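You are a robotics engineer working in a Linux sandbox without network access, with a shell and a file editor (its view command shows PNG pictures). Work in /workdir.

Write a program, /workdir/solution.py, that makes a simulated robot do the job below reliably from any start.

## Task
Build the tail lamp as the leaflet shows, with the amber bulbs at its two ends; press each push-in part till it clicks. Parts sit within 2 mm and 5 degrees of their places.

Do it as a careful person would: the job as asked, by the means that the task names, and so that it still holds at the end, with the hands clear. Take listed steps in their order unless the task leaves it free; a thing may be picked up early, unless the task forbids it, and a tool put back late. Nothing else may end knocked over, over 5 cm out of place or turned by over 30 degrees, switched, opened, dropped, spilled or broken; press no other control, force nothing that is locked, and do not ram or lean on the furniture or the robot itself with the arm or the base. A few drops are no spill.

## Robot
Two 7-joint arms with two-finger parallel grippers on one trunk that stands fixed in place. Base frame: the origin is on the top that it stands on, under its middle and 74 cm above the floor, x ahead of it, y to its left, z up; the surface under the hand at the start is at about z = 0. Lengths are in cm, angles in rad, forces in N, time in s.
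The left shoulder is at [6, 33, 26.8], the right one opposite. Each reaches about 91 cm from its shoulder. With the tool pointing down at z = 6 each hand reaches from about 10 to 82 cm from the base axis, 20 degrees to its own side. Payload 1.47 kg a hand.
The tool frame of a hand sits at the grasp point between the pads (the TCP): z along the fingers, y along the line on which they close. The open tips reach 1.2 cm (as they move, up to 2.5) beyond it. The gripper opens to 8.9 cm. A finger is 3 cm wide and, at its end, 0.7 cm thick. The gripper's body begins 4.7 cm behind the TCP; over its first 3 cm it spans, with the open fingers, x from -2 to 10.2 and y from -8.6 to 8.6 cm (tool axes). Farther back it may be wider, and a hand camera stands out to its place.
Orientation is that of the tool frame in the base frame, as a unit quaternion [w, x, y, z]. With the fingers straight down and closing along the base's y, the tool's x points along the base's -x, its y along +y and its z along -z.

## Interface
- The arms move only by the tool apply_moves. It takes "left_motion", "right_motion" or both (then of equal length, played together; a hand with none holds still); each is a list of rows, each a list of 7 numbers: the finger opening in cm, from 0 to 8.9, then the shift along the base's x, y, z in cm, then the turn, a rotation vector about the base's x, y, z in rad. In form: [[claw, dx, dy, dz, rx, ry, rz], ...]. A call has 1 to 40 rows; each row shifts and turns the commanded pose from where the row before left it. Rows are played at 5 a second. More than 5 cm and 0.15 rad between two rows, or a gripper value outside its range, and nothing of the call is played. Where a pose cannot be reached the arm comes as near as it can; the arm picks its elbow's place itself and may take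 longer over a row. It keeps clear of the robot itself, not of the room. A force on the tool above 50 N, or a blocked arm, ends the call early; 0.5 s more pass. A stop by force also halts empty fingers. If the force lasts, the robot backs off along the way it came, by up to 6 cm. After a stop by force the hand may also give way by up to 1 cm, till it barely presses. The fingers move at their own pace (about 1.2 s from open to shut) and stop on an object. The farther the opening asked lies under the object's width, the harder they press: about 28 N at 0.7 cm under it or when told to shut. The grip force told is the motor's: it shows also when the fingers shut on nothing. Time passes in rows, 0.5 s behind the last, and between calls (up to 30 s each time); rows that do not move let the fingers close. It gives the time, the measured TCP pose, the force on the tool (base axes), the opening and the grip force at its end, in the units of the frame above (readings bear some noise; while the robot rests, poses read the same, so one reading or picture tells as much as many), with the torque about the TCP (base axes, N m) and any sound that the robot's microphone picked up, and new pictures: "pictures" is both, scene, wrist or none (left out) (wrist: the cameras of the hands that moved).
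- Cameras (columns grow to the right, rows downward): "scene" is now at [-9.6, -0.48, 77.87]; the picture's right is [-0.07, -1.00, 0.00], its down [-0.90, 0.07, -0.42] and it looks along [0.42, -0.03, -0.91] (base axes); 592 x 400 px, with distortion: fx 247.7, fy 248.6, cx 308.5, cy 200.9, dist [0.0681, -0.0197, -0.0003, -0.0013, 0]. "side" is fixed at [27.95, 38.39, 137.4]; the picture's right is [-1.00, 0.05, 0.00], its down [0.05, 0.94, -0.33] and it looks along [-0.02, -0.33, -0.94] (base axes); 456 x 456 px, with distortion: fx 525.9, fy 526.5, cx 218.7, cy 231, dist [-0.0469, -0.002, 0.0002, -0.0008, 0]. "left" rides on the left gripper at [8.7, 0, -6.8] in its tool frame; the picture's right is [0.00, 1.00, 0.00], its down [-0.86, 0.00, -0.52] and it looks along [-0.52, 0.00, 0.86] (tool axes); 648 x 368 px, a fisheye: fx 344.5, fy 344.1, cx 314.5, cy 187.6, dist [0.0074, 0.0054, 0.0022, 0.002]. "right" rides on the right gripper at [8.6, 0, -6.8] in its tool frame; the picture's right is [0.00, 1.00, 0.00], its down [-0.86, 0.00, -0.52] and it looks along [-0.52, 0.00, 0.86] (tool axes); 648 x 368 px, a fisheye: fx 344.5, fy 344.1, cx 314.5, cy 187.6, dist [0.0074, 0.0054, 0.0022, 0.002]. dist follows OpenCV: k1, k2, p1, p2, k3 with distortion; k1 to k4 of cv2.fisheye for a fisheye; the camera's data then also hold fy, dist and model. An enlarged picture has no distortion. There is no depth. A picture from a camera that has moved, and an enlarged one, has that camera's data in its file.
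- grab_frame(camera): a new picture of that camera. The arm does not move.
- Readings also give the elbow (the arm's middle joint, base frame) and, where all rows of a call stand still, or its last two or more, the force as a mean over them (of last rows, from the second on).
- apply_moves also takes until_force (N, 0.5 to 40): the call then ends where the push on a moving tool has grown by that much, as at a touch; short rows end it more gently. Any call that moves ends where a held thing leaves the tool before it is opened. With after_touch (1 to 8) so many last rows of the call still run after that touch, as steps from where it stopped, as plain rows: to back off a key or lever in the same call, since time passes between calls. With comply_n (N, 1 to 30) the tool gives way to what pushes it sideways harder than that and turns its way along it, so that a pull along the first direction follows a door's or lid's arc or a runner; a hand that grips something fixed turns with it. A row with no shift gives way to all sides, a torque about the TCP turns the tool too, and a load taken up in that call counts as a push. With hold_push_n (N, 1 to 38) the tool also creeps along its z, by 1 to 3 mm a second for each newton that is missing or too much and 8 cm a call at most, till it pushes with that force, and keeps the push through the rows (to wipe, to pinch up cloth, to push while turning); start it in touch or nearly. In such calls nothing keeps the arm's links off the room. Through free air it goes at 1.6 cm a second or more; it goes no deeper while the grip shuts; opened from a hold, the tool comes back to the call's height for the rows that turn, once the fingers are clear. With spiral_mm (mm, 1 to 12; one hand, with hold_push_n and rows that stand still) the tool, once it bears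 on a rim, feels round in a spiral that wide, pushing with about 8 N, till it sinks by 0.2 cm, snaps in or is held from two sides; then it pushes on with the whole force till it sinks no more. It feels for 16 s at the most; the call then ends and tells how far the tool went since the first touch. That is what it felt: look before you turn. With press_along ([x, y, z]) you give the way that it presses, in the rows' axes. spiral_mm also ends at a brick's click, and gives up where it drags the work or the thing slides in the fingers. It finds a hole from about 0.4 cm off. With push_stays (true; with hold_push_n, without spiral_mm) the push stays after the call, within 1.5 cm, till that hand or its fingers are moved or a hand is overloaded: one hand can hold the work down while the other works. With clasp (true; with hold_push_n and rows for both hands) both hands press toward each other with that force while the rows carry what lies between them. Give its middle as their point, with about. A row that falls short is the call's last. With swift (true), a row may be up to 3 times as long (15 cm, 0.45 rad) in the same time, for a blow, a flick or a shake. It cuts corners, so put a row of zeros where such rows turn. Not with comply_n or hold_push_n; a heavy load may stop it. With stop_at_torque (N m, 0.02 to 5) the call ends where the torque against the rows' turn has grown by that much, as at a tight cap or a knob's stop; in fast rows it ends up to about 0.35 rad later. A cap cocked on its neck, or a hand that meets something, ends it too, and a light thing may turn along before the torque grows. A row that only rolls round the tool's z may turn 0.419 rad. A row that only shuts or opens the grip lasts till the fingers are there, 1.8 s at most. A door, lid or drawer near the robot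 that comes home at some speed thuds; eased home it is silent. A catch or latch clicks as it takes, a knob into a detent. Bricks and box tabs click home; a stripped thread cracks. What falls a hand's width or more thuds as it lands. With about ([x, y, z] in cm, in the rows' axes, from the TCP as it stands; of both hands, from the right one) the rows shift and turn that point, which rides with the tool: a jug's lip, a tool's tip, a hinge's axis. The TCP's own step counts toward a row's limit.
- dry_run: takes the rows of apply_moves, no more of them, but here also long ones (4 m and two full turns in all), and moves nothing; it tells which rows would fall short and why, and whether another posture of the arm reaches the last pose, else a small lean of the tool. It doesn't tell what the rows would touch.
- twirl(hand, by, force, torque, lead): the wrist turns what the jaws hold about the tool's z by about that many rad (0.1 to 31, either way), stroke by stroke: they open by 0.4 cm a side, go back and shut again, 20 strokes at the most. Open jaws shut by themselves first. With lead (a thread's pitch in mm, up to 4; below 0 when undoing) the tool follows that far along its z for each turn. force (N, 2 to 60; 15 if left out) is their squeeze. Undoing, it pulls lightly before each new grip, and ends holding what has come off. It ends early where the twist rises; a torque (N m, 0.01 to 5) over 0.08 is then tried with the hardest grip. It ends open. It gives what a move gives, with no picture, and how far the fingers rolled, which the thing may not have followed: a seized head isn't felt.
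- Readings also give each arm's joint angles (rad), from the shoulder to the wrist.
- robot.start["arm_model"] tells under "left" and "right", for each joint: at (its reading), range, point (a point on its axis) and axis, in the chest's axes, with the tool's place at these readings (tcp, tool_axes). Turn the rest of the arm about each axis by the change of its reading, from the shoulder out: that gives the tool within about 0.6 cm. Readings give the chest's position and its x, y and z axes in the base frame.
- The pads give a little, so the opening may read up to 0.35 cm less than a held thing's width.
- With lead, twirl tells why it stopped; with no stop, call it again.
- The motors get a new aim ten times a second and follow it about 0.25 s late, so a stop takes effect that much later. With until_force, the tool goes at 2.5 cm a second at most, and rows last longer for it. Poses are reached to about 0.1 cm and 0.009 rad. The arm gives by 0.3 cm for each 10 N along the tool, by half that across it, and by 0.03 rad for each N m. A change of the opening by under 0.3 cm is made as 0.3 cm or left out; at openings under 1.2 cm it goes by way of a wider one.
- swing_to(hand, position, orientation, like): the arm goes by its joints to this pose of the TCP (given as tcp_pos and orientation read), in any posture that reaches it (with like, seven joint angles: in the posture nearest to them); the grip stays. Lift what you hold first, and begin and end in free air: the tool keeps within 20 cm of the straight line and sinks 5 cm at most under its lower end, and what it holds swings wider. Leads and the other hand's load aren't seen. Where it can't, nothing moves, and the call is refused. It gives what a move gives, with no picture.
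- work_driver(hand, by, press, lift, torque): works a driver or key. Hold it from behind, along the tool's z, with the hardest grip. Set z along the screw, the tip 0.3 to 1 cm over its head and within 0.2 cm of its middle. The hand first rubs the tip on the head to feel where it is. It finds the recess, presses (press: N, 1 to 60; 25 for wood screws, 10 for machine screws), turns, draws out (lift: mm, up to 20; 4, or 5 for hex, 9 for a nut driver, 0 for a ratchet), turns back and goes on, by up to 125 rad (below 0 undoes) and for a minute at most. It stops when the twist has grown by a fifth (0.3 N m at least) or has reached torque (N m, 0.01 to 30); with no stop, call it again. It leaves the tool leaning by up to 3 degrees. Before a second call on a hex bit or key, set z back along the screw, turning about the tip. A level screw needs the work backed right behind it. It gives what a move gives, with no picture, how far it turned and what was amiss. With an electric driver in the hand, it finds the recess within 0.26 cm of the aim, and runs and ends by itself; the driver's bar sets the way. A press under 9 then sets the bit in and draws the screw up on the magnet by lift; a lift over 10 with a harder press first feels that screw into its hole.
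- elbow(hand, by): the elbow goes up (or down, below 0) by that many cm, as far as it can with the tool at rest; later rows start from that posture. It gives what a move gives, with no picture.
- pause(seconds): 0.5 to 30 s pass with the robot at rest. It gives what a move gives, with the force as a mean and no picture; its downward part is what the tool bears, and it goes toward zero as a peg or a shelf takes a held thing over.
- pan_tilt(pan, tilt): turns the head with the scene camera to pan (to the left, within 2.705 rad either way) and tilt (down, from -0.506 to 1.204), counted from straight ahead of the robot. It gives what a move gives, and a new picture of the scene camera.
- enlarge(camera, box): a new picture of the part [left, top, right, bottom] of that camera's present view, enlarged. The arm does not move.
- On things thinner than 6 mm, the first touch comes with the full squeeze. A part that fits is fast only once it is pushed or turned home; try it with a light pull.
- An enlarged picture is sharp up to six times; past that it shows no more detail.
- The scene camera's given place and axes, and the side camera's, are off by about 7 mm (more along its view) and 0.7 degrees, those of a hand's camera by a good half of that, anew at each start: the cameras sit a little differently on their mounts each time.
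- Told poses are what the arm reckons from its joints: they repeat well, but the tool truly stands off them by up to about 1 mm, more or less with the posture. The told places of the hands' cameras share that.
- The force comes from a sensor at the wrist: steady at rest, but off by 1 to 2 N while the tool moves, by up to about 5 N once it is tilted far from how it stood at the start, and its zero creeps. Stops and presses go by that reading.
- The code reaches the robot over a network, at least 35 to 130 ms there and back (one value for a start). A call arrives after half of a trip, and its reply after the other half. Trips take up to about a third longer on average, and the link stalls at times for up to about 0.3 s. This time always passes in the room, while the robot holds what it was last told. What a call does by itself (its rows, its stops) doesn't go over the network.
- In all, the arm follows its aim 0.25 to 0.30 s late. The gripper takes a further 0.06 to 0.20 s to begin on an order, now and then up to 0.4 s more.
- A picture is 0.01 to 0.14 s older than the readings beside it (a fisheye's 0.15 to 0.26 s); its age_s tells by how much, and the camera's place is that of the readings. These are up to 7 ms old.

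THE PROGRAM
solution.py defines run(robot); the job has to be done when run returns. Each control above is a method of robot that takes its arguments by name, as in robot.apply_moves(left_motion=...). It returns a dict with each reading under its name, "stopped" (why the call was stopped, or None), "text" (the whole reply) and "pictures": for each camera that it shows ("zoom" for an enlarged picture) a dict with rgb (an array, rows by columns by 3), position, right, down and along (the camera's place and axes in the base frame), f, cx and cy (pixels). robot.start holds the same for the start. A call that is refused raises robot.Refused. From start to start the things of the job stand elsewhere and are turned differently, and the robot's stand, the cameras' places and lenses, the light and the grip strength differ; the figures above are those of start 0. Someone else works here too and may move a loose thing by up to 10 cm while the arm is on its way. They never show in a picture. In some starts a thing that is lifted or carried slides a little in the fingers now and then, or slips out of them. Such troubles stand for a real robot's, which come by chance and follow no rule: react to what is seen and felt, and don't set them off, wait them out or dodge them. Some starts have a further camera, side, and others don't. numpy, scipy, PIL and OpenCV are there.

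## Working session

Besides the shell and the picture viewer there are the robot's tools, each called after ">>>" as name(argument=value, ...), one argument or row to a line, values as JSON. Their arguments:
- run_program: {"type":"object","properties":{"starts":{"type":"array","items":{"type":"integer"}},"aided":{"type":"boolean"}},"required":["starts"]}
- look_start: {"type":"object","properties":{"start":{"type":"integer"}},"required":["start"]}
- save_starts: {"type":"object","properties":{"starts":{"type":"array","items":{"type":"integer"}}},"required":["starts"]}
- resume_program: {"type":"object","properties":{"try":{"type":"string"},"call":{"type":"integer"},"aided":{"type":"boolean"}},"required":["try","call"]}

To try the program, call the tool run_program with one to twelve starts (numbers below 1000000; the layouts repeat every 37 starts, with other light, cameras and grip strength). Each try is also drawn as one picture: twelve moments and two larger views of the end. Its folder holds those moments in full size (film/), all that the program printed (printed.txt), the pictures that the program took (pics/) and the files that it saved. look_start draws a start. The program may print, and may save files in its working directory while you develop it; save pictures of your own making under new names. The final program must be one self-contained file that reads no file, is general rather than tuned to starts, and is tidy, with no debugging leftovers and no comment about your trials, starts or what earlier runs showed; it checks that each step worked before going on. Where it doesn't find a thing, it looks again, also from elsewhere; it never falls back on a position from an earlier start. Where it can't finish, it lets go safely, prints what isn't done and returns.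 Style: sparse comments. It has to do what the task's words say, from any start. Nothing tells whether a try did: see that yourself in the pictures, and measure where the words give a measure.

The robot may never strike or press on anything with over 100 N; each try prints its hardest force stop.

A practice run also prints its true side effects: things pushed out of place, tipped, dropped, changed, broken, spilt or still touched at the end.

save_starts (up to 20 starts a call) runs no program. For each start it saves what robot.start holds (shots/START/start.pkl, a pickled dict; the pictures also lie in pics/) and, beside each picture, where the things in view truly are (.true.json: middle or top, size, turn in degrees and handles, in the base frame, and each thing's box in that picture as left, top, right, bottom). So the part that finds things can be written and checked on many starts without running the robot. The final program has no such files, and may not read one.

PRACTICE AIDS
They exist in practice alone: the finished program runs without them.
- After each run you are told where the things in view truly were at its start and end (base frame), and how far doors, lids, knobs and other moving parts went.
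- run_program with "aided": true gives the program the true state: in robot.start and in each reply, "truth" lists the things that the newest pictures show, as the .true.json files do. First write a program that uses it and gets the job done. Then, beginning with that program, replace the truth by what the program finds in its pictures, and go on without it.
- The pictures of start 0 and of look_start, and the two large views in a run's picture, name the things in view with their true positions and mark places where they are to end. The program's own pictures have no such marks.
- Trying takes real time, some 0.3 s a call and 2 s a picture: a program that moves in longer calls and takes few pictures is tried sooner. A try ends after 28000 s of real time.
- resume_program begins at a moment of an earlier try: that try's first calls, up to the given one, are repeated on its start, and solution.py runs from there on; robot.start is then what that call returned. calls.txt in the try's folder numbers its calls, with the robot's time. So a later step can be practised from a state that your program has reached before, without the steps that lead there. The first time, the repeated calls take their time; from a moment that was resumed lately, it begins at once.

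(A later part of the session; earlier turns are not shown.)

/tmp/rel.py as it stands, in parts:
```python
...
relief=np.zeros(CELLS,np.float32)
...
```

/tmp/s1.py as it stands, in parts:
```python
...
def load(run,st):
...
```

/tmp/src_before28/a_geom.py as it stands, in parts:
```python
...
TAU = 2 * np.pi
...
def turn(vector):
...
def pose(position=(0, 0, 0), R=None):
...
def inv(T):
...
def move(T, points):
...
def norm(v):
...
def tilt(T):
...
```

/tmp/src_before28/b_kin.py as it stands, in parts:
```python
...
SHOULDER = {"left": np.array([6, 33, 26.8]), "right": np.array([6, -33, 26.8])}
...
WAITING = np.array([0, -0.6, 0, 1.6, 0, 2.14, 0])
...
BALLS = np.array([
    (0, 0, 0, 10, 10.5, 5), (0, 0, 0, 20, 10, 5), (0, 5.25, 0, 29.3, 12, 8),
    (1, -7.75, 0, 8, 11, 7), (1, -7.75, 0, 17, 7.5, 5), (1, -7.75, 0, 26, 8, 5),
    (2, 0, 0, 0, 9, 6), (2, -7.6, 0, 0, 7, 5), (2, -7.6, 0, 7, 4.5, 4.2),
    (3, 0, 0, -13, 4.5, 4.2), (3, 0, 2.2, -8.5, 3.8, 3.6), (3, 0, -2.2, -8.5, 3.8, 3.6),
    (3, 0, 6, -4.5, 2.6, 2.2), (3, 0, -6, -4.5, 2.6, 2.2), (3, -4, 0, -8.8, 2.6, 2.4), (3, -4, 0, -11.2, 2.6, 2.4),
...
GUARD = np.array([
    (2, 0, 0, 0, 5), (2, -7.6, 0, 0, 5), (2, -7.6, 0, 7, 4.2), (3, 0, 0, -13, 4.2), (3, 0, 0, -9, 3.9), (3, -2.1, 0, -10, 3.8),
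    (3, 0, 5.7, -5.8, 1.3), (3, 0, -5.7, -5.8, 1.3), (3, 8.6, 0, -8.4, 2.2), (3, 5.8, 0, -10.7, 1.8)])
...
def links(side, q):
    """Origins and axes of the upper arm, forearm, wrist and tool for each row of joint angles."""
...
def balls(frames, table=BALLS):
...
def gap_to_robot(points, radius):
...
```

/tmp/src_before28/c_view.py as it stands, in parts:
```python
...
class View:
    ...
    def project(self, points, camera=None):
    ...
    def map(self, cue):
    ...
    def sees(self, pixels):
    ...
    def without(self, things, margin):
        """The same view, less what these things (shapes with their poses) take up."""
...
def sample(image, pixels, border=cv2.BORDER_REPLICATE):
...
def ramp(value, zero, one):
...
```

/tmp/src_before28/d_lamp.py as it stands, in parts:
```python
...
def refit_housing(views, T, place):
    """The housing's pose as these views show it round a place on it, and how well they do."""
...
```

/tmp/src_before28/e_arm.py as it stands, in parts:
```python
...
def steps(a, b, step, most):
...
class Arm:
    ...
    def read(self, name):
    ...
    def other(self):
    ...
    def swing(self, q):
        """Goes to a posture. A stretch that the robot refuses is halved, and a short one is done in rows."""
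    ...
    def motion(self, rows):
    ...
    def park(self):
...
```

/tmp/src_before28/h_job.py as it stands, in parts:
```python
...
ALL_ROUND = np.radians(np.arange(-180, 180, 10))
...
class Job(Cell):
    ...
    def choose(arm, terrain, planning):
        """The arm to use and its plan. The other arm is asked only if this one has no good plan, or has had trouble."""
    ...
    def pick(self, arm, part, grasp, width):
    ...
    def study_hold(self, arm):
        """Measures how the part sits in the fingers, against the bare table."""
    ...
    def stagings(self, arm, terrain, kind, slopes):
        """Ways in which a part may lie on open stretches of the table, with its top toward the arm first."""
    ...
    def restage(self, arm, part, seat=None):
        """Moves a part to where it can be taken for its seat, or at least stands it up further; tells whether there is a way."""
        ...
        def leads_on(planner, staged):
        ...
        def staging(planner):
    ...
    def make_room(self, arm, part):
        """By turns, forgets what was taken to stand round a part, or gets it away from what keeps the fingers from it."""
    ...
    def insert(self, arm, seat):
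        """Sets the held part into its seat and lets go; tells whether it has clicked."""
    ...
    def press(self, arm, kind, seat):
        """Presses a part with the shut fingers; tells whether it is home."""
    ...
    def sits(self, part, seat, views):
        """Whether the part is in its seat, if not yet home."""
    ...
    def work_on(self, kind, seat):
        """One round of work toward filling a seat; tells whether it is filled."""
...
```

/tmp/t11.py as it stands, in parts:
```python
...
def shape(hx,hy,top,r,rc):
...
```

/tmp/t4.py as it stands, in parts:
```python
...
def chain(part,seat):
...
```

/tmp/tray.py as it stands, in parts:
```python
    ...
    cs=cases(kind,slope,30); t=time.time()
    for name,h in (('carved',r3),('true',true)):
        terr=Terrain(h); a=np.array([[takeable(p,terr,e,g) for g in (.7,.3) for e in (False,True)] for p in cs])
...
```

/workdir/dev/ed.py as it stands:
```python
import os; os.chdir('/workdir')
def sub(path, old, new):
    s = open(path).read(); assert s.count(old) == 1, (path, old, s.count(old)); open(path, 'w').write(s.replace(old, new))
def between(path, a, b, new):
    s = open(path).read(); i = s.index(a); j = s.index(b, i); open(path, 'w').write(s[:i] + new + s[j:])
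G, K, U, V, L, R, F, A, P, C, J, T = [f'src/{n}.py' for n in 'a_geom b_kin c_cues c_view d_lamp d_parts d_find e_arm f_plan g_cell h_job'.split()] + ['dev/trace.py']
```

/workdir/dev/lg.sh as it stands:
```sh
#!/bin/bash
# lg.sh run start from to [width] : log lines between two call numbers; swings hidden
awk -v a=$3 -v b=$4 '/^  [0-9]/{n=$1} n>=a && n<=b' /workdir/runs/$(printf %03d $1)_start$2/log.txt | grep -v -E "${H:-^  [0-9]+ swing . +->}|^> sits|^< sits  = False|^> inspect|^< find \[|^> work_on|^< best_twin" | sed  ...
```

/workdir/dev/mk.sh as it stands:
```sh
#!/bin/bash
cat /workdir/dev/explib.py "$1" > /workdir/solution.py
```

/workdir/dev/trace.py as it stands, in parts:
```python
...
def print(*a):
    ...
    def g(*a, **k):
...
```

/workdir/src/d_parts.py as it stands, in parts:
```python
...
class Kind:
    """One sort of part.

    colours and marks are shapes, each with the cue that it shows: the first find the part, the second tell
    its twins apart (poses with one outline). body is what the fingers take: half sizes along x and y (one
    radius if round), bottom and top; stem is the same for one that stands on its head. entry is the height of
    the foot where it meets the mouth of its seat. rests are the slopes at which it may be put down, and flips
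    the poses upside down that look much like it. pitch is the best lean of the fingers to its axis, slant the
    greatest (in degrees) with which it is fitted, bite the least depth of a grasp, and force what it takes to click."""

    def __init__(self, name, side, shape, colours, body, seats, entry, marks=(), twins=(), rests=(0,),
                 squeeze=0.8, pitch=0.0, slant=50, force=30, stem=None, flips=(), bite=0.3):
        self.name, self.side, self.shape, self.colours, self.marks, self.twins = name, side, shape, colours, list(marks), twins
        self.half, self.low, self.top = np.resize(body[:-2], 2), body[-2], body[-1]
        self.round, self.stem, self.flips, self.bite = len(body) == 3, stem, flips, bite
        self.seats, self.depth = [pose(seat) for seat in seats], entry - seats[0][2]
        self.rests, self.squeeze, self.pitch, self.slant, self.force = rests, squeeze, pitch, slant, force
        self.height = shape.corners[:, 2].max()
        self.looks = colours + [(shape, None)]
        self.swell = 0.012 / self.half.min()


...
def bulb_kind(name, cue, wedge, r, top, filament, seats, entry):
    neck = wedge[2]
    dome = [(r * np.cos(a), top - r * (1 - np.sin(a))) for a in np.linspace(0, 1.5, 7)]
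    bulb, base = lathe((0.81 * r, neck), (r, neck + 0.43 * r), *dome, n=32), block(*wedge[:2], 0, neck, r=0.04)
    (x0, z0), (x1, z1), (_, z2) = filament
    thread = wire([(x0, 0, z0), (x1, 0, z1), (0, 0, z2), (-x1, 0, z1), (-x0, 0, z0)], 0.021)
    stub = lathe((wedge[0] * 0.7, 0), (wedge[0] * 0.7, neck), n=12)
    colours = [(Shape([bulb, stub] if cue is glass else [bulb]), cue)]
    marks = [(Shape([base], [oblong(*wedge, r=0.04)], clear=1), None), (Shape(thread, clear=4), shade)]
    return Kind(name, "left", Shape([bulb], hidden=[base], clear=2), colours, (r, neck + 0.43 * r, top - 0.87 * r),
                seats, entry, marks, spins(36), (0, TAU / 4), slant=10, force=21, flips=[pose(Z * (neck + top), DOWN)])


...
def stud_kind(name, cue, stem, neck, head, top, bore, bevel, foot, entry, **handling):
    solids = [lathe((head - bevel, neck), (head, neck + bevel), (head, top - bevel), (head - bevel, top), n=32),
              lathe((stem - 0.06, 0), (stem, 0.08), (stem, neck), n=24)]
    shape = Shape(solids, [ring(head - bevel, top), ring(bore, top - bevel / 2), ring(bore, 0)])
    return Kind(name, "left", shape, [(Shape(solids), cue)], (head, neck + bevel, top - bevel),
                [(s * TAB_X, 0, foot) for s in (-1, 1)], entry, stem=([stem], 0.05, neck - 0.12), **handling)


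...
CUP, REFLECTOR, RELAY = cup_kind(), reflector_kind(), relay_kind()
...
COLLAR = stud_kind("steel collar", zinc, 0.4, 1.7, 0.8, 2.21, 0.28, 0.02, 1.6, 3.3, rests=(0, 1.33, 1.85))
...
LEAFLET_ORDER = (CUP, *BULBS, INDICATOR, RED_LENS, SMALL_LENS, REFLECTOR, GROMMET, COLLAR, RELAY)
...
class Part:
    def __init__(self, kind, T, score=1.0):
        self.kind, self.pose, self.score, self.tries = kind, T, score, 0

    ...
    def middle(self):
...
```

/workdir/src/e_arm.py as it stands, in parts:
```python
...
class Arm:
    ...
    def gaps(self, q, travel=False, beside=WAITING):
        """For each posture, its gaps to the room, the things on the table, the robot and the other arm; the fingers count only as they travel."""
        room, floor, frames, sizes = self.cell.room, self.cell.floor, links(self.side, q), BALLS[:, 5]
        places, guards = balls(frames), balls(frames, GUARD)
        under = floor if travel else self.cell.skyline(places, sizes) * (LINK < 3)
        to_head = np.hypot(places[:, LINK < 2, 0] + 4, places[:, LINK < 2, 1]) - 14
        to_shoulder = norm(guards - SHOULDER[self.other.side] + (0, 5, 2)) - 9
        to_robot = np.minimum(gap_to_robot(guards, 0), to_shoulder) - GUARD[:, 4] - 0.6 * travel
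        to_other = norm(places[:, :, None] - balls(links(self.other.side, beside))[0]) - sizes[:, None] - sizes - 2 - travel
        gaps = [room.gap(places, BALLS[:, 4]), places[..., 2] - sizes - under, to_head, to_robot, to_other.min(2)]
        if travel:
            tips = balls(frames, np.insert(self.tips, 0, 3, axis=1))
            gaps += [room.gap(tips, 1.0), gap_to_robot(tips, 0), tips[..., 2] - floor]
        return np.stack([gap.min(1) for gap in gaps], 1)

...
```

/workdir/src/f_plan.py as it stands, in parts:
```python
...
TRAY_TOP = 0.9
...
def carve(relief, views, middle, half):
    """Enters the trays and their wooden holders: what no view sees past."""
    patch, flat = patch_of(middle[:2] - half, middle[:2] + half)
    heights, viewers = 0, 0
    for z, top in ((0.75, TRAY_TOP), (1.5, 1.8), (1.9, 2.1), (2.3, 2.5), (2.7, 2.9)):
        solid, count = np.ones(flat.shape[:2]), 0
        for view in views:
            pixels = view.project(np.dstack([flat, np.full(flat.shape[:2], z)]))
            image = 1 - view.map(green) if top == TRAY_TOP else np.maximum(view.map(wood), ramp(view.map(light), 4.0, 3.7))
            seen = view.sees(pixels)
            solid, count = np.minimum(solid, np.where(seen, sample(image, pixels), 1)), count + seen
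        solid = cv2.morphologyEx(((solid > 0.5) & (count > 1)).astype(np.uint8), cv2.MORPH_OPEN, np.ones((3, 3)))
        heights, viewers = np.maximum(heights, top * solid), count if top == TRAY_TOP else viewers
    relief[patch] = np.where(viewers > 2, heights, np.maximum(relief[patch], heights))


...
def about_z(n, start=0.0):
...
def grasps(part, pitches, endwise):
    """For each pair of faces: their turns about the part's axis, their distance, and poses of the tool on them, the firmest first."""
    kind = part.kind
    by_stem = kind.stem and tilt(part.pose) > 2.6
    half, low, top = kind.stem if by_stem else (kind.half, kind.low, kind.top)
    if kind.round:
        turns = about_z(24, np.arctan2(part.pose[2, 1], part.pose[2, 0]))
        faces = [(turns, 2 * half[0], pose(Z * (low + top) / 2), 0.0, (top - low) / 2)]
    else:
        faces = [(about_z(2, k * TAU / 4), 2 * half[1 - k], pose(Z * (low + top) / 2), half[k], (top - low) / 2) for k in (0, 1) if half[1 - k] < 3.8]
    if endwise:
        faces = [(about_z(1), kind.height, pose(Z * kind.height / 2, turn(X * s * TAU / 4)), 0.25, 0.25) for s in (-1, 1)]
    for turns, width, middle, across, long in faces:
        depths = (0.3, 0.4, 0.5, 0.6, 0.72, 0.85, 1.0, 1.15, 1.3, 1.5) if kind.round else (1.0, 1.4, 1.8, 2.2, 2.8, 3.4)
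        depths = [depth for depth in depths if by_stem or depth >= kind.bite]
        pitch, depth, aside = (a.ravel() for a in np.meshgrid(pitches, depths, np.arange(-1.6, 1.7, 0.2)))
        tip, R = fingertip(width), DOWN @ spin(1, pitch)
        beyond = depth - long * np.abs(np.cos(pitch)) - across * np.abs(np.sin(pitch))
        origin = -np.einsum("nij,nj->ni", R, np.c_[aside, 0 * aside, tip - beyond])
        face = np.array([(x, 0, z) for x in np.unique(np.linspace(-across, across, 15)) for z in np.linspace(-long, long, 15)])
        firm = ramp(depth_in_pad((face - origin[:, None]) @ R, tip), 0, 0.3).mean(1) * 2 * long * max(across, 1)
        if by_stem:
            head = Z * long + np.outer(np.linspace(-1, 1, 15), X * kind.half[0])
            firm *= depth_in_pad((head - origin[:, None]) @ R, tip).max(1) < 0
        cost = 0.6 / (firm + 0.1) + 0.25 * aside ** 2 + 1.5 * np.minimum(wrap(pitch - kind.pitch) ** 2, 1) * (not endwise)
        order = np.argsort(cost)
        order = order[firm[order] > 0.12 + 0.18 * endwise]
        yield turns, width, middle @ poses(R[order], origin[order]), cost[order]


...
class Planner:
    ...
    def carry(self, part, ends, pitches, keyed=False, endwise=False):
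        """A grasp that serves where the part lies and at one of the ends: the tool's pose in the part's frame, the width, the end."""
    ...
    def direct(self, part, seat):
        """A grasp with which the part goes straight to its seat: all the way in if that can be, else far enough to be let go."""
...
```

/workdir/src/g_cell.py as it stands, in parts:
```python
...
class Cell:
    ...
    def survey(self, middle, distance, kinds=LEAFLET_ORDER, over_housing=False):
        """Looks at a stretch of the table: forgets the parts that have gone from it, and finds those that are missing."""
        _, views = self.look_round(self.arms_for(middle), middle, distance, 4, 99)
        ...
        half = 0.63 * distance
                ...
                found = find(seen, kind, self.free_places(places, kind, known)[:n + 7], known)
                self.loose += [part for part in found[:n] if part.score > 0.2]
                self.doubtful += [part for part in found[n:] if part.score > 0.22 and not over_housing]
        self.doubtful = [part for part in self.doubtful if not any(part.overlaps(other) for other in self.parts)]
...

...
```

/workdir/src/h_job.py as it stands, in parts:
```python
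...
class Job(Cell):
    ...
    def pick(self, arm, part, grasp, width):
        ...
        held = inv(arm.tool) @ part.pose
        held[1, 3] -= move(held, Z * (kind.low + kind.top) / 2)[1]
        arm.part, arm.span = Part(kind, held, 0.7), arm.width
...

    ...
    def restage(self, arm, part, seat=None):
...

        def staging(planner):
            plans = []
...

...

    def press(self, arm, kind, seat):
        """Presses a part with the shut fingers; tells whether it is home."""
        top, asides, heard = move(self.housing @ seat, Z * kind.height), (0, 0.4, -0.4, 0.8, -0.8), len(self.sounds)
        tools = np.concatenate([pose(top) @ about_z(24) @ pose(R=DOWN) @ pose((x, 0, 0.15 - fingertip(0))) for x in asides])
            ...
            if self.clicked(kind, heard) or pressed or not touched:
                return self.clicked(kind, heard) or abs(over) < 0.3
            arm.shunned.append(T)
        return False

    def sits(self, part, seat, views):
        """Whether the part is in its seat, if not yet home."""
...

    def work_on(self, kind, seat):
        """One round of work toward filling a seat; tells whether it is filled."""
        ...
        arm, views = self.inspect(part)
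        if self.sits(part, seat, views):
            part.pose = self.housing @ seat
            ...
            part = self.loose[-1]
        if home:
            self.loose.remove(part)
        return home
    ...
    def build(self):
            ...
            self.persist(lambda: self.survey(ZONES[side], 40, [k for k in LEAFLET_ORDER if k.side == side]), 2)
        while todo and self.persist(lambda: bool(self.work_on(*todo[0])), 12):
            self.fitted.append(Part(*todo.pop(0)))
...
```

```bash
cd /workdir && cat /tmp/rel.py; cat dev/chain.py | head -60 | cut -c1-200; cat > /tmp/sc.py <<'E'
exec(open('/workdir/dev/chain.py').read())
sw=pickle.load(open('runs/027_start114/swings.pkl','rb'))
for side,q0,like,q1,qo in sw:
    o,a=links(side,np.array([q0,like,q1]))
    if norm(o[1,3]-(26,-5,11))<4 and side=='left':
        print(np.round(like,2),o[1,3].round(1),'got',np.round(q1,2), 'wrist',o[2,2].round(1),'elbow',o[2,1].round(1))
        b=balls((o,a))[2]; print('  to trunk',gap_to_robot(b,BALLS[:,5]).round(1)); 
        print('  other',(norm(b[:,None]-balls(links('right',qo))[0])-BALLS[:,5][:,None]-BALLS[:,5]).min().round(1))
E
python /tmp/sc.py | tail -9; grep -c "REFUSED" runs/027_start*/log.txt | tr '\n' ' ' | sed 's/runs.027_start//g; s/.log.txt//g'
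```

```text
exec(open('/workdir/dev/lv.py').read())
R=Run(27,130)
relief=np.zeros(CELLS,np.float32)
def things(v): return [(KINDS[n].shape,T) for n,T in v.l['fits'] if n!='housing']
tags=[l['tag'] for l in R.L]
print([(i,t) for i,t in enumerate(tags) if 'survey' in t])
vs=[R.view(n) for n in (14,15,16,17)]
carve(relief,[v.without(things(v)+[(HOUSING,v.l['housing'])],.1) for v in vs],np.array([33.,31,1]),25)
vs=[R.view(n) for n in (74,75,76,77)]
r2=relief.copy()
carve(r2,[v.without(things(v)+[(HOUSING,v.l['housing'])],.1) for v in vs],np.array([30.85,31.27,1]),19)
r3=r2.copy()
vs=[R.view(n) for n in (90,91,92)]
carve(r3,[v.without(things(v)+[(COLLAR.shape,pose((30.8,31.3,.9)))],.08) for v in vs],np.array([30.94,33.65,1.9]),6)
pickle.dump((relief,r2,r3),open('/tmp/rel130.pkl','wb'))
ims=[]
for r in (relief,r2,r3):
    p=patch_of(np.array([20,18]),np.array([45,45]))[0]
    ims.append(cv2.resize(cv2.applyColorMap((r[p]*80).astype(np.uint8),cv2.COLORMAP_JET),None,fx=3,fy=3,interpolation=0))
cv2.imwrite('/workdir/pics/m.png',np.hstack(ims))
# offline: plan chains with routes on a kinematic stand-in
exec(open('/workdir/dev/fake.py').read())
def fkT(side,q):
    o,a=links(side,q); return poses(a[:,3],o[:,3])
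def track(side,q,T):
    for _ in range(60):
        Ts=fkT(side,q+np.vstack([np.zeros(7),1e-4*np.eye(7)]))
        e=np.r_[T[:3,3]-Ts[0,:3,3],10*rotvec(T[:3,:3]@Ts[0,:3,:3].T)]
        if norm(e)<.02: break
        J=np.array([np.r_[t[:3,3]-Ts[0,:3,3],10*rotvec(t[:3,:3]@Ts[0,:3,:3].T)] for t in Ts[1:]]).T/1e-4
        q=q+np.linalg.pinv(J)@(e*min(1,1.5/norm(e)))
    return q
WID=[0]; WORST=[9]
def _swing(a,q):
    if q is None: raise Trouble('a pose is out of reach')
    a.route(q); a.cell.robot.put(a.side,q)
def _rows(a,rows,**o):
    T=a.tool; q=a.joints
    for row in rows:
        T=pose(T[:3,3]+row[:3],turn(row[3:])@T[:3,:3]); q=track(a.side,q,T)
        w=a.claw; f=np.array([(0,s*(w/2+out),fingertip(w)-back) for s in(-1,1) for out,back in((-0.2,0.9),(0.05,1.9))])
        WORST[0]=min(WORST[0],gap_to_robot(balls(links(a.side,q),GUARD),GUARD[:,4]).min(),gap_to_robot(move(T,f),1).min())
    a.cell.robot.put(a.side,q); a.cell.state[a.side+'_gripper_width']=max(a.claw,WID[0]); return {'stopped':None}
Arm.swing,Arm.rows=_swing,_rows; Fake.dry_run=lambda s,**k:{'text':''}
_pick=Job.pick; INFO=[]
def pick(j,arm,part,g,w): WID[0]=w; INFO.append(f' {arm.side[0]}{tl(part.pose@g):.0f}'); _pick(j,arm,part,g,w)
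Job.pick=pick
_sd=Job.set_down
def sd(j,arm,T): INFO.append(f'/{tl(T):.0f}'); _sd(j,arm,T); j.loose[-1].pose=shifted(j.loose[-1].pose,.6*Z); p=j.loose[-1]; INFO.append(f'>{p.middle[:2].round()}t{np.degrees(tilt(p.pose)):.0f}')
Job.set_down=sd
def trychain(j,part,seat,others=(),quiet=False):
    j.loose=[*others,part];t=time.time();INFO[:]=[f'{part.kind.name} {part.middle.round(1)} t{np.degrees(tilt(part.pose)):.0f} y{np.degrees(np.arctan2(part.pose[1,2],part.pose[0,2])):.0f}:']; WORST[0]
    for a in j.arms.values(): a.part,a.shunned=None,[]; j.robot.put(a.side,WAITING)
    for n in range(7):
        part.tries+=1
        try:
            arms=j.arms_for(part.middle,part.kind.side); a=j.use(arms[0]); a.claw=OPEN
            st=Planner(a,j.terrain(part)).viewpoints(part.middle,19+part.kind.shape.radius,3)
            if st: a.swing(st[-1])
            arm,plan=j.choose(a,j.terrain(part),lambda pl:pl.direct(part,j.housing@seat))
            if plan: j.pick(arm,part,*plan[:2]); arm.hover(plan[2]@plan[0]); INFO.append(' DIRECT'); ok=True; break
            if not j.restage(arm,part,seat):
                m=part.middle; WID[0]=0
                if not j.shove(arm,part): INFO.append(' NONE');break
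                INFO.append(f' shove{(part.middle-m)[:2].round(1)}')
            part=j.loose[-1]
        except Trouble as e:
            INFO.append(f' !{e}')
            if any(a.part for a in j.arms.values()): break
            for a in j.arms.values(): a.shunned,a.goal=a.shunned+[a.goal]*(a.goal is not None),None
    if not quiet or not ok or any('!' in x for x in INFO) or WORST[0]<.1: print(''.join(INFO),'gap %.1f %.0fs'%(WORST[0],time.time()-t),flush=True)
    return ok
def upto(j,kind): j.fitted=[Part(k,s) for k in LEAFLET_ORDER[:LEAFLET_ORDER.index(kind)] for s in k.seats]
[ 0.61  0.03  0.53  2.31 -0.02  0.8  -1.46] [24.2 -6.6 13. ] got [ 0.66  0.02  0.48  2.31 -0.01  0.8  -1.46] wrist [21.1  0.4 37.9] elbow [ 8.7 27.8 56. ]
  to trunk [-3.5  6.5 13.3 16.5 16.6 16.3 16.3 20.6 19.8 19.6 19.2 19.7 17.1 20.7 25.  25.1 14.  17. ]
  other 23.0
[ 0.53  0.1   0.56  2.35 -0.08  0.71  0.47] [26.1 -5.4  9.8] got [ 0.55  0.1   0.54  2.35 -0.07  0.72  0.47] wrist [23.1  1.4 34.7] elbow [10.9 26.9 55.5]
  to trunk [-3.5  6.5 13.3 17.9 18.5 18.2 18.  21.7 21.6 21.8 20.  21.7 18.5 23.4 19.1 20.1 25.4 24.9]
  other 26.4
[ 0.71  0.03  0.38  2.31 -0.02  0.8  -0.47] [26.4 -5.8 13. ] got [ 1.03  0.03  0.05  2.31  0.    0.8  -0.49] wrist [22.9  1.  37.8] elbow [ 8.9 27.6 55.9]
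  to trunk [-3.5  6.5 13.3 17.1 17.7 17.8 18.2 22.5 21.8 21.6 20.5 23.9 17.1 27.4 23.4 23.7 17.2 19.7]
  other 23.3
113:0 114:8 115:1 116:2 117:1 120:0 123:0 128:0 129:0 130:7 91:0 93:2 
```

```bash
cd /workdir && cat > /tmp/sc.py <<'E'
exec(open('/workdir/dev/chain.py').read())
for st in (114,130):
  sw=pickle.load(open(f'runs/027_start{st}/swings.pkl','rb'))
  for i,(side,q0,like,q1,qo) in enumerate(sw):
    o,a=links(side,np.array([q0,like,q1]))
    if norm(o[1,3]-o[2,3])>.5:
        print(st,i,side[0],np.round(like,2),o[1,3].round(1),'at',np.round(q1,2),o[2,3].round(1), 'wrist',o[2,2].round(1),'elb',o[2,1].round(1))
E
python /tmp/sc.py | sed 's/  */ /g' | cut -c1-220
```

```text
114 77 l [ 1. 0.58 0.64 1.98 -1.08 1.66 2.7 ] [24.3 -6.6 10.2] at [ 0.5 0.27 0.77 2.08 -0.78 1.45 1.12] [32.3 0.5 15.5] wrist [21.3 -6.2 37.9] elb [14.4 24.2 54. ]
114 79 l [ 1. 0.58 0.64 1.98 -1.08 1.66 2.7 ] [24.3 -6.6 10.2] at [ 0.76 0.42 0.7 2.03 -0.92 1.56 1.91] [28.5 -3.1 13. ] wrist [ 14.8 -10.3 33.7] elb [15. 19.8 51.9]
114 80 l [ 0.88 0.5 0.67 2. -1. 1.61 2.31] [26.5 -4.9 11.6] at [ 0.76 0.42 0.7 2.03 -0.92 1.56 1.91] [28.5 -3.1 13. ] wrist [ 14.8 -10.3 33.7] elb [15. 19.8 51.9]
114 82 l [ 0.88 0.5 0.67 2. -1. 1.61 2.31] [26.5 -4.9 11.6] at [ 0.83 0.46 0.68 2.02 -0.96 1.58 2.11] [27.5 -3.9 12.4] wrist [ 13. -11. 32.5] elb [14.8 18.6 51.3]
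114 83 l [ 1. 0.58 0.64 1.98 -1.08 1.66 2.7 ] [24.3 -6.6 10.2] at [ 0.85 0.47 0.67 2.01 -0.96 1.58 2.17] [27.1 -4.3 12.2] wrist [ 12.4 -11.3 32.2] elb [14.7 18.2 51.1]
114 84 l [ 0.92 0.52 0.66 2. -1.02 1.62 2.43] [25.8 -5.4 11.2] at [ 0.85 0.47 0.67 2.01 -0.96 1.58 2.17] [27.1 -4.3 12.2] wrist [ 12.4 -11.3 32.2] elb [14.7 18.2 51.1]
114 85 l [ 1.03 0.54 0.6 2.02 -1.05 1.63 2.7 ] [24. -5.6 10.2] at [ 0.85 0.47 0.67 2.01 -0.96 1.58 2.17] [27.1 -4.3 12.2] wrist [ 12.4 -11.3 32.2] elb [14.7 18.2 51.1]
114 86 l [ 0.94 0.5 0.64 2.02 -1.01 1.61 2.43] [25.6 -4.9 11.1] at [ 0.85 0.47 0.67 2.01 -0.96 1.58 2.17] [27.1 -4.3 12.2] wrist [ 12.4 -11.3 32.2] elb [14.7 18.2 51.1]
130 117 l [ 1.39 -0.06 -1.21 2.22 0.15 0.79 1.79] [53.2 22.2 19.4] at [ 1.78 0.42 -1.65 2.4 0.56 0.86 1.52] [46.3 27. 11.6] wrist [39. 24.9 36.3] elb [ 8.8 20.6 53.7]
130 165 r [-0.77 -0.19 1.22 2.15 0.27 1.29 -2.39] [ 39.2 -11.9 20.3] at [-1.5 0.45 1.55 2.35 -0.17 1.39 -2.58] [ 33.4 -29.3 12.6] wrist [ 41.4 -36. 36.2] elb [ 12.1 -45.5 53.1]
130 201 l [-0.68 0.43 1.63 2.39 -0.09 1.19 -2.36] [20.1 5.1 12.2] at [-0.3 -0.32 1.2 2.17 0.36 1.26 -2.27] [26.3 -1.4 21. ] wrist [23.8 1.5 46.5] elb [ 0.4 26.2 55.2]
130 204 l [-0.31 -0.28 1.22 2.15 0.34 1.31 -2.25] [25.4 -1. 20.9] at [-0.69 0.5 1.65 2.4 -0.16 1.2 -2.29] [19.8 5. 12.3] wrist [29.2 8.1 36.2] elb [19.9 37.7 52.7]
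130 209 l [-0.68 0.38 1.62 2.39 -0.04 1.2 -2.4 ] [20.2 5.1 12.2] at [-0.3 -0.35 1.2 2.19 0.38 1.25 -2.29] [26.3 -1.2 20.7] wrist [23.6 1.8 46.2] elb [-0.3 25.9 55. ]
130 211 l [-0.68 0.38 1.62 2.39 -0.04 1.2 -2.4 ] [20.2 5.1 12.2] at [-0.4 0.01 1.32 2.29 0.18 1.23 -2.35] [23.8 3.4 13.9] wrist [28. 4.3 39.4] elb [ 9.4 28.9 56.1]
130 214 l [-0.3 -0.3 1.2 2.18 0.36 1.29 -2.27] [25.6 -0.8 20.7] at [-0.67 0.45 1.62 2.39 -0.1 1.2 -2.34] [19.9 5. 12.3] wrist [29.3 7.7 36.3] elb [19. 36.7 53.3]
```

```bash
cd /workdir && cat > dev/e13.py <<'E'
def run(robot):
    global _LOG
    _LOG = open('log.txt', 'w')
    job = Job(robot)
    l, r = job.arms['left'], job.arms['right']
    l.park(); r.park()
    l.swing(np.array([0.5, 0.27, 0.77, 2.08, -0.78, 1.45, 1.12]))
    l.claw = 1.9
    l.swing(np.array([0.76, 0.42, 0.7, 2.03, -0.92, 1.56, 1.91]))
    o, a = links('left', np.array([1., 0.58, 0.64, 1.98, -1.08, 1.66, 2.7]))
    T = pose(o[0, 3], a[0, 3])
    for rows in (steps(l.tool, T, 1, 12), [np.r_[-1, 0, 0, 0, 0, 0]] * 12, [np.r_[0, -1, 0, 0, 0, 0]] * 12):
        builtins.print(robot.dry_run(**l.motion(rows))['text'][:420])
    builtins.print(r.joints, links('right', r.joints)[0][0], links('left', l.joints)[0][0])
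E
./mk.sh dev dev/e13.py
```

```text
2142 solution.py
```

>>> run_program(
  starts=[114],
  aided=true,
)

```text
start 114: the program ran to its end; ended at 11 s after 7 calls; force stops 0; side effects: none; picture: runs/030_start114/film.png
truly, at the start (base frame, cm): tail lamp housing middle [40.5, -6.0, 1.9], turned -82.0 degrees; reflector cup middle [52.8, 38.2, 1.4], turned -173.0 degrees; reflector cup middle [53.1, 28.6, 1.5], turned -48.0 degrees; reflector cup middle [39.1, 35.1, 1.8], turned 56.0 degrees; reflector cup middle [41.2, 26.1, 1.8], turned -90.0 degrees; steel collar middle [50.5, 16.8, 2.0], turned 54.0 degrees; steel collar middle [51.6, 20.7, 2.0], turned -124.0 degrees; amber bulb middle [31.6, 25.4, 2.8], turned -1.0 degrees; clear bulb middle [32.5, 34.8, 2.8], turned -22.0 degrees; clear bulb middle [34.2, 28.6, 3.0], turned -90.0 degrees; amber bulb middle [34.4, 11.8, 1.0], turned -1.0 degrees; small plate bulb middle [43.9, 19.5, 2.1], turned -59.0 degrees; red lens middle [52.9, -34.7, 3.0], turned 128.0 degrees; indicator lens middle [38.6, -29.6, 3.2], turned -90.0 degrees; indicator lens middle [42.0, -38.0, 3.2], turned -4.0 degrees; small plate lens middle [51.0, -45.5, 2.5], turned -108.0 degrees
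truly, at the end (base frame, cm): tail lamp housing middle [40.5, -6.0, 1.9], turned -82.0 degrees; reflector cup middle [52.8, 38.2, 1.4], turned -173.0 degrees; reflector cup middle [53.1, 28.6, 1.5], turned -48.0 degrees; reflector cup middle [39.1, 35.1, 1.8], turned 56.0 degrees; reflector cup middle [41.2, 26.1, 1.8], turned -90.0 degrees; steel collar middle [50.5, 16.8, 2.0], turned 54.0 degrees; steel collar middle [51.6, 20.7, 2.0], turned -124.0 degrees; amber bulb middle [31.6, 25.4, 2.8], turned -1.0 degrees; clear bulb middle [32.5, 34.8, 2.8], turned -22.0 degrees; clear bulb middle [34.2, 28.6, 3.0], turned -90.0 degrees; amber bulb middle [34.4, 11.8, 1.0], turned -1.0 degrees; small plate bulb middle [43.9, 19.5, 2.1], turned -59.0 degrees; red lens middle [52.9, -34.7, 3.0], turned 128.0 degrees; indicator lens middle [38.6, -29.6, 3.2], turned -90.0 degrees; indicator lens middle [42.0, -38.0, 3.2], turned -4.0 degrees; small plate lens middle [51.0, -45.5, 2.5], turned -108.0 degrees
left hand would fall short: row 4, 5, 6, 7 (row 4: the arm would meet the other arm; short by 0.9 cm and 0.087 rad; no clear posture reaches the last pose from here; it does with the tool turned by [0.017, -0.209, -0.157] rad about the base axes)
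left hand would fall short: row 6, 7, 8, 9, 10, 11, 12 (row 6: the arm would meet the other arm; short by 1.0 cm and 0.0 rad; no clear posture reaches the last pose from here; it does with the tool turned by [0.052, -0.227, -0.14] rad about the base axes)
left hand would fall short: row 6, 7, 8, 9, 10, 11, 12 (row 6: the arm would meet the other arm; short by 1.0 cm and 0.0 rad; no clear posture reaches the last pose from here; it does with the tool turned by [-0.209, 0.052, -0.157] rad about the base axes)
[ 0.05 -0.6  -0.02  1.6  -0.02  2.14 -2.48] [[  6.   -33.    26.8 ]
 [ -6.3  -33.75  53.9 ]
 [ 18.28 -33.2   78.97]
 [ 26.02 -33.06  54.33]] [[  6.    33.    26.8 ]
 [ 15.07  19.81  51.89]
 [ 14.71 -10.29  33.81]
 [ 28.38  -3.03  13.14]]
```

```bash
cd /workdir && cat > /tmp/sc.py <<'E'
exec(open('/workdir/dev/chain.py').read())
q=np.array([0.85,0.47,0.67,2.01,-0.96,1.58,2.17]); g=balls(links('left',q),GUARD)[0]
print(g[:4].round(1))
for c in ((6,-28,24.8),(6,-38,24.8),(6,-33,26.8)): print(c,(norm(g-c)-GUARD[:,4]).round(1))
b=balls(links('right',WAITING))[0]; print(b[:3].round(1), (norm(balls(links('left',q))[0][:,None]-b)-BALLS[:,5]-BALLS[:,5][:,None]).min())
E
python /tmp/sc.py
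```

```text
[[ 12.3 -11.4  32.2]
 [ 11.3 -16.7  26.8]
 [ 15.7 -13.2  22.6]
 [ 18.7 -10.9  19.8]]
(6, -28, 24.8) [14.2  7.7 13.6 17.7 21.6 20.5 25.9 29.4 26.7 23.9]
(6, -38, 24.8) [23.3 17.1 22.5 26.1 29.7 28.8 32.7 38.1 34.1 31.7]
(6, -33, 26.8) [18.2 12.2 18.3 22.2 26.1 25.1 29.9 34.2 30.4 27.9]
[[  0.4 -33.   35.1]
 [ -5.3 -33.   43.3]
 [ -6.2 -33.   53.9]] 11.345423126837876
```

```bash
cd /workdir && python - <<'E'
exec(open('dev/ed.py').read())
sub(A,"norm(guards - SHOULDER[self.other.side] + (0, 5, 2)) - 9","norm(guards - SHOULDER[self.other.side] * (1, 0.85, 0.925)) - 9")
E
cat > /tmp/ps.py <<'E'
import glob,re,collections
for d in sorted(glob.glob('/workdir/runs/02[5-7]_start*')):
    L=open(d+'/log.txt').read().split('\n'); out=[]
    for i,l in enumerate(L):
        m=re.match(r'> press \w+ (.*?) \{',l)
        if m and 'collar' not in m[1]:
            j=i+1
            while j<len(L) and not L[j].startswith(('< press','##','> work')): j+=1
            blk=' '.join(L[i:j+1])
            if 'snap' not in blk:
                zs=re.findall(r'hold_push_n=\S+ -> \[(.*?)\]',blk)
                n=re.findall(r'^  (\d+)',L[j-1])
                out.append(f'{m[1]} {n} z={zs[-1].split()[-1] if zs else None} {L[j][:18]}')
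    if out: print(d[-12:],out)
E
python /tmp/ps.py
```

```text
/026_start93 ["small bulb ['322'] z=None < press  = False  ", "small lens ['495'] z=8.49 < press  = True  0"]
027_start123 ["red lens ['414'] z=9.86 < press  = True  0"]
```

```bash
cd /workdir && sh dev/lg.sh 26 93 480 497 150; grep -h "small lens" -A9 runs/027_start11[3567]/log.txt | grep -A9 "> press" | grep hold_push | cut -c1-150; sh dev/lg.sh 27 123 404 416 150
```

```text
< find_held V111 = <small lens [0 0.01 2.2 ] t180 y90 s0.96> moved [0 0 0] [0 0 0]
< refit_housing [V111] = [{[33.83 0.76 -0.01] t0 y163} 0.82] moved [0 -0.01 -0.01] -0.001
< line_up = [{[35.41 5.82 6.64] t180 y73} True]
 483 r [0.02 -0.01 -6.36]  -> [35.46 5.88 7.26] t0 F[0.2 1 0.2] w4.20 g28 STOP touch 
 484 r [0 0 0] hold_push_n=8 spiral_mm=3 -> [35.28 5.81 7 ] t3 F[-0.2 0.7 0.3] w4.20 g27 STOP it sank and bears again, or is held from two sides [-0.1
 485 r [0 0 0] hold_push_n=16.5 -> [35.23 5.86 6.87] t3 F[-2 -0.5 15.8] w4.20 g28 
 486 r [0 0 0] hold_push_n=30 -> [35.27 5.95 6.66] t4 F[-2.5 -3 30.4] w4.20 g28 
 487 r [0 0 0] -> [35.26 5.93 6.69] t4 F[-0.2 0.5 -0.6] w4.80 g0 
 488 r [0.36 0.48 6.17] -> [35.13 5.8 10.98] t3 F[-0.5 0.4 -0.5] w4.80 g0 
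< insert = False
> press right small lens {[0 -5.3 2.85] t0 y0}
 489 r [0 0 1] -> [35.14 5.78 11.95] t3 F[-0.4 0.2 -0.8] w4.80 g0 
 490 r [0 0 0] -> [35.14 5.77 11.93] t3 F[-0.4 0.1 -0.8] w0.00 g22 
 492 r [0 0 -3.31]  -> [35.43 5.83 8.71] t0 F[-0.4 -0.1 0.3] w0.00 g21 STOP touch 
 493 r [0 0 0] hold_push_n=17.6 -> [35.44 6.09 8.61] t0 F[-2.1 0.1 16.5] w0.00 g22 
 494 r [0 0 0] hold_push_n=32 -> [35.51 6.37 8.49] t2 F[-1.4 0.8 30.8] w0.00 g22 
 495 r [0.39 0.52 4.26] -> [35.42 6.06 10.63] t3 F[-0.4 0.4 -1 ] w0.00 g21 
< press = True
< work_on = True
 496 r [0 0 1] -> [35.4 6.07 11.68] t3 F[-0.2 0.5 -0.8] w0.00 g21 
 497 r [0 0 0] -> [35.39 6.07 11.67] t3 F[-0.1 0.5 -0.7] w8.84 g0 
 405 l [0 0 0] -> [26.12 32.99 54.27] t0 F[0.1 0.2 -0.2] w0.00 g22 
 407 l [0 0 -2.01]  -> [32.62 0.23 10.03] t0 F[-0.5 0.3 0.3] w0.00 g23 STOP touch 
 408 l [0 0 0] hold_push_n=17.6 -> [32.6 0.2 9.92] t0 F[-0.2 0.8 1 ] w0.00 g22 STOP the force on the tool passed its limit at 50 N (the readings are f
 409 l [0 0 1.13] -> [32.61 0.1 11 ] t0 F[-0.2 0.3 -0.4] w0.00 g23 
 411 l [0 0 -2.01]  -> [32.63 0.21 10.03] t0 F[-0.3 0.8 0.4] w0.00 g22 STOP touch 
 412 l [0 0 0] hold_push_n=17.6 -> [32.66 0.11 9.97] t1 F[-0.7 0.1 16.6] w0.00 g22 
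 413 l [0 0 0] hold_push_n=32 -> [32.54 0.06 9.86] t5 F[-2.4 0.5 31.2] w0.00 g22 
 414 l [0.41 -0.5 2.95] -> [32.51 0.25 11.28] t3 F[-0.1 0.4 -0.3] w0.00 g22 
< press = True
< work_on = True
 416 r [0 0 0] -> [26.06 -32.99 54.28] t0 F[0.5 0.3 0.1] w8.87 g0 
```

```bash
cd /workdir && python - <<'E'
exec(open('dev/ed.py').read())
# endwise
sub(R,"""radius if round), bottom and top; stem is the same for one that stands on its head. entry is the height of
    the foot""","""radius if round), bottom and top; stem is the same for one that stands on its head, and end the half size of
    the ends of one that may be taken between them. entry is the height of the foot""")
sub(R,"stem=None, flips=(), bite=0.3):","stem=None, end=None, flips=(), bite=0.3):")
sub(R,"self.round, self.stem, self.flips, self.bite = len(body) == 3, stem, flips, bite","self.round, self.stem, self.end, self.flips, self.bite = len(body) == 3, stem, end, flips, bite")
sub(R,"slant=10, force=21, flips","slant=10, force=21, end=0.25, flips")
sub(R,"stem=([stem], 0.05, neck - 0.12), **handling)","stem=([stem], 0.05, neck - 0.12), end=0.8 * stem, **handling)")
sub(R,"self.kind, self.pose, self.score, self.tries = kind, T, score, 0","self.kind, self.pose, self.score = kind, T, score\n        self.tries, self.pressed = 0, False")
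sub(P,"""    if endwise:
        faces = [(about_z(1), kind.height, pose(Z * kind.height / 2, turn(X * s * TAU / 4)), 0.25, 0.25) for s in (-1, 1)]
""","""    if endwise:
        faces = [(turns, kind.height, pose(Z * kind.height / 2, turn(X * s * TAU / 4)), kind.end, kind.end) for s in (-1, 1)]
        by_stem, pitches = False, np.array([-0.5, 0, 0.5]) + TAU / 4
""")
sub(J,"held[1, 3] -= move(held, Z * (kind.low + kind.top) / 2)[1]","held[1, 3] -= move(held, kind.shape.middle)[1]")
between(J,"        def staging(planner):","        if plan:\n            grasp, width, end = plan","""        def staging(planner, slopes, endwise):
            plans = []
            for ends in self.stagings(planner.arm, planner.terrain, kind, slopes):
                plan = planner.carry(part, ends, ALL_ROUND, endwise=endwise)
                if plan:
                    useful = seat is None or leads_on(planner, Part(kind, plan[3]))
                    plans.append((plan[0] + 2 * tilt(plan[3]) + (0 if useful else self.random.uniform(20, 25)), *plan[1:]))
                    if len(plans) > 7 or sum(p[0] < 20 for p in plans) > 2:
                        break
            return min(plans, key=lambda p: p[0], default=None)

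        terrain, lying = self.terrain(part), [s for s in kind.rests if s and abs(tilt(part.pose) - s) < 0.5]
        arm, plan = self.choose(arm, terrain, lambda planner: staging(planner, slopes, False))
        if not plan and kind.end:
            arm, plan = self.choose(arm, terrain, lambda planner: staging(planner, lying[:1], True))
""")
# carve
between(P,"    heights, viewers = 0, 0\n","    relief[patch] = np.where(viewers","""    heights, viewers, below = 0, 0, None
    for z, top in ((0.75, TRAY_TOP), (1.5, 1.8), (1.9, 2.1), (2.6, 2.9)):
        solid, count = np.ones(flat.shape[:2]), 0
        for view in views:
            pixels = view.project(np.dstack([flat, np.full(flat.shape[:2], z)]))
            image = 1 - view.map(green) if top == TRAY_TOP else np.maximum(view.map(wood), ramp(view.map(light), 4.0, 3.7))
            seen = view.sees(pixels)
            solid, count = np.minimum(solid, np.where(seen, sample(image, pixels), 1)), count + seen
        solid = cv2.morphologyEx(((solid > 0.5) & (count > 1)).astype(np.uint8), cv2.MORPH_OPEN, np.ones((3, 3)))
        if z > 2:  # The holders are flat-topped, so one that tapers here ends lower down.
            labels = cv2.connectedComponents(below)[1]
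            solid *= (np.bincount(labels.ravel(), solid.ravel()) > 0.62 * np.bincount(labels.ravel()))[labels]
        heights, viewers, below = np.maximum(heights, top * solid), count if top == TRAY_TOP else viewers, solid
""")
# phantoms
sub(C,"""                self.loose += [part for part in found[:n] if part.score > 0.2]
""","""                least = 0.2 + 0.05 * min(sum(part.kind is kind for part in self.phantoms), 3)
                self.loose += [part for part in found[:n] if part.score > least]
""")
# press
between(J,"    def press(self, arm, kind, seat):","        top, asides","""    def press(self, arm, part, seat):
        \"\"\"Presses a part with the shut fingers; tells whether it is home. One that should have clicked has to be looked at first.\"\"\"
        kind = part.kind
""")
sub(J,"""                return self.clicked(kind, heard) or abs(over) < 0.3
""","""                trusted, part.pressed = part.pressed or kind is COLLAR, True
                return self.clicked(kind, heard) or trusted and abs(over) < 0.3
""")
between(J,"    def sits(self","    def work_on","""    def standing_out(self, part, seat, views):
        \"\"\"How far a part that is in its seat stands out from home; None if it is not in its seat.\"\"\"
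        if norm(part.pose[:3, 3] - move(self.housing, seat[:3, 3])) > 1.5:
            return None
        seen, score = refit_housing([view.without([part.thing], 0.1) for view in views], self.housing, seat[:3, 3])
        off = inv((seen if score > 0.15 else self.housing) @ seat) @ part.pose
        seated = norm(off[:2, 3]) < 0.3 and off[2, 3] < 0.6 * part.kind.depth and tilt(off) < 0.17
        return off[2, 3] + tilt(off) * part.kind.half.max() if seated else None

""")
between(J,"        if self.sits(part, seat, views):","        if home:\n","""        proud, plan = self.standing_out(part, seat, views), None
        if proud is None or proud > 0.25 and part.pressed:
            arm, plan = self.choose(arm, self.terrain(part), lambda planner: planner.direct(part, self.housing @ seat))
        if plan:
            self.pick(arm, part, *plan[:2])
            self.study_hold(arm)
            clicked, part = self.insert(arm, seat), self.loose[-1]
            home = clicked or kind is not CUP and self.press(arm, part, seat)
        elif proud is not None:
            part.pose = self.housing @ seat
            home = kind is CUP or self.press(arm, part, seat)
        else:
            if not self.restage(arm, part, seat):
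                self.make_room(arm, part)
            return False
""")
sub(J,"bool(self.work_on(*todo[0])), 12)","bool(self.work_on(*todo[0])), 20)")
sub(T,"'sits'","'standing_out'")
sub('dev/lg.sh',"^> sits|^< sits  = False","^> standing")
E
./mk.sh && python /tmp/rel.py >/dev/null; python - <<'E'
exec(open('/workdir/dev/lv.py').read())
for k in LEAFLET_ORDER: print(k.name,k.shape.middle.round(2),round(k.height,2),round(k.depth,2),end='; ')
E
```

```text
2142 solution.py
reflector cup [0.  0.  0.9] 1.8 1.0; amber bulb [0.  0.  1.9] 3.8 0.9; clear bulb [0.  0.  1.9] 3.8 0.9; small bulb [0.   0.   1.25] 2.5 0.7; indicator lens [0.   0.   2.25] 4.5 0.53; red lens [0.   0.   2.25] 4.5 0.53; small lens [0.  0.  1.6] 3.2 0.53; round reflector [0.   0.   0.97] 1.94 1.0; grommet [0.   0.   0.92] 1.85 0.94; steel collar [0.  0.  1.1] 2.21 1.7; relay [0.   0.   2.11] 4.22 0.91; 
```

View /workdir/pics/m.png

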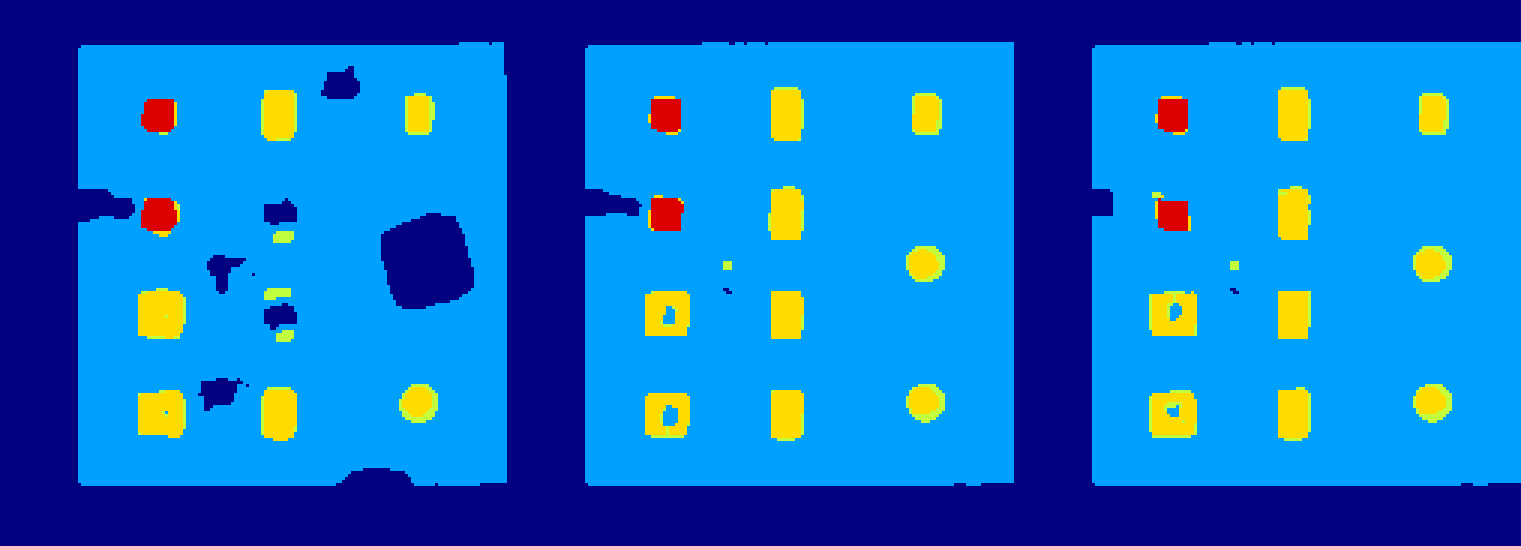

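```bash
cd /workdir && sed -i "s/for name,h in (('carved',r3),('true',true)):/for name,h in (('carved',r3),):/" /tmp/tray.py && python /tmp/tray.py
```

```text
amber bulb carved across 0.87 +endwise 1.00 | tight 0.87 +endwise 1.00 4s
small bulb carved across 0.60 +endwise 0.83 | tight 0.63 +endwise 0.83 4s
steel collar carved across 0.60 +endwise 0.60 | tight 0.63 +endwise 0.63 5s
grommet carved across 0.90 +endwise 0.93 | tight 0.90 +endwise 0.93 3s
```

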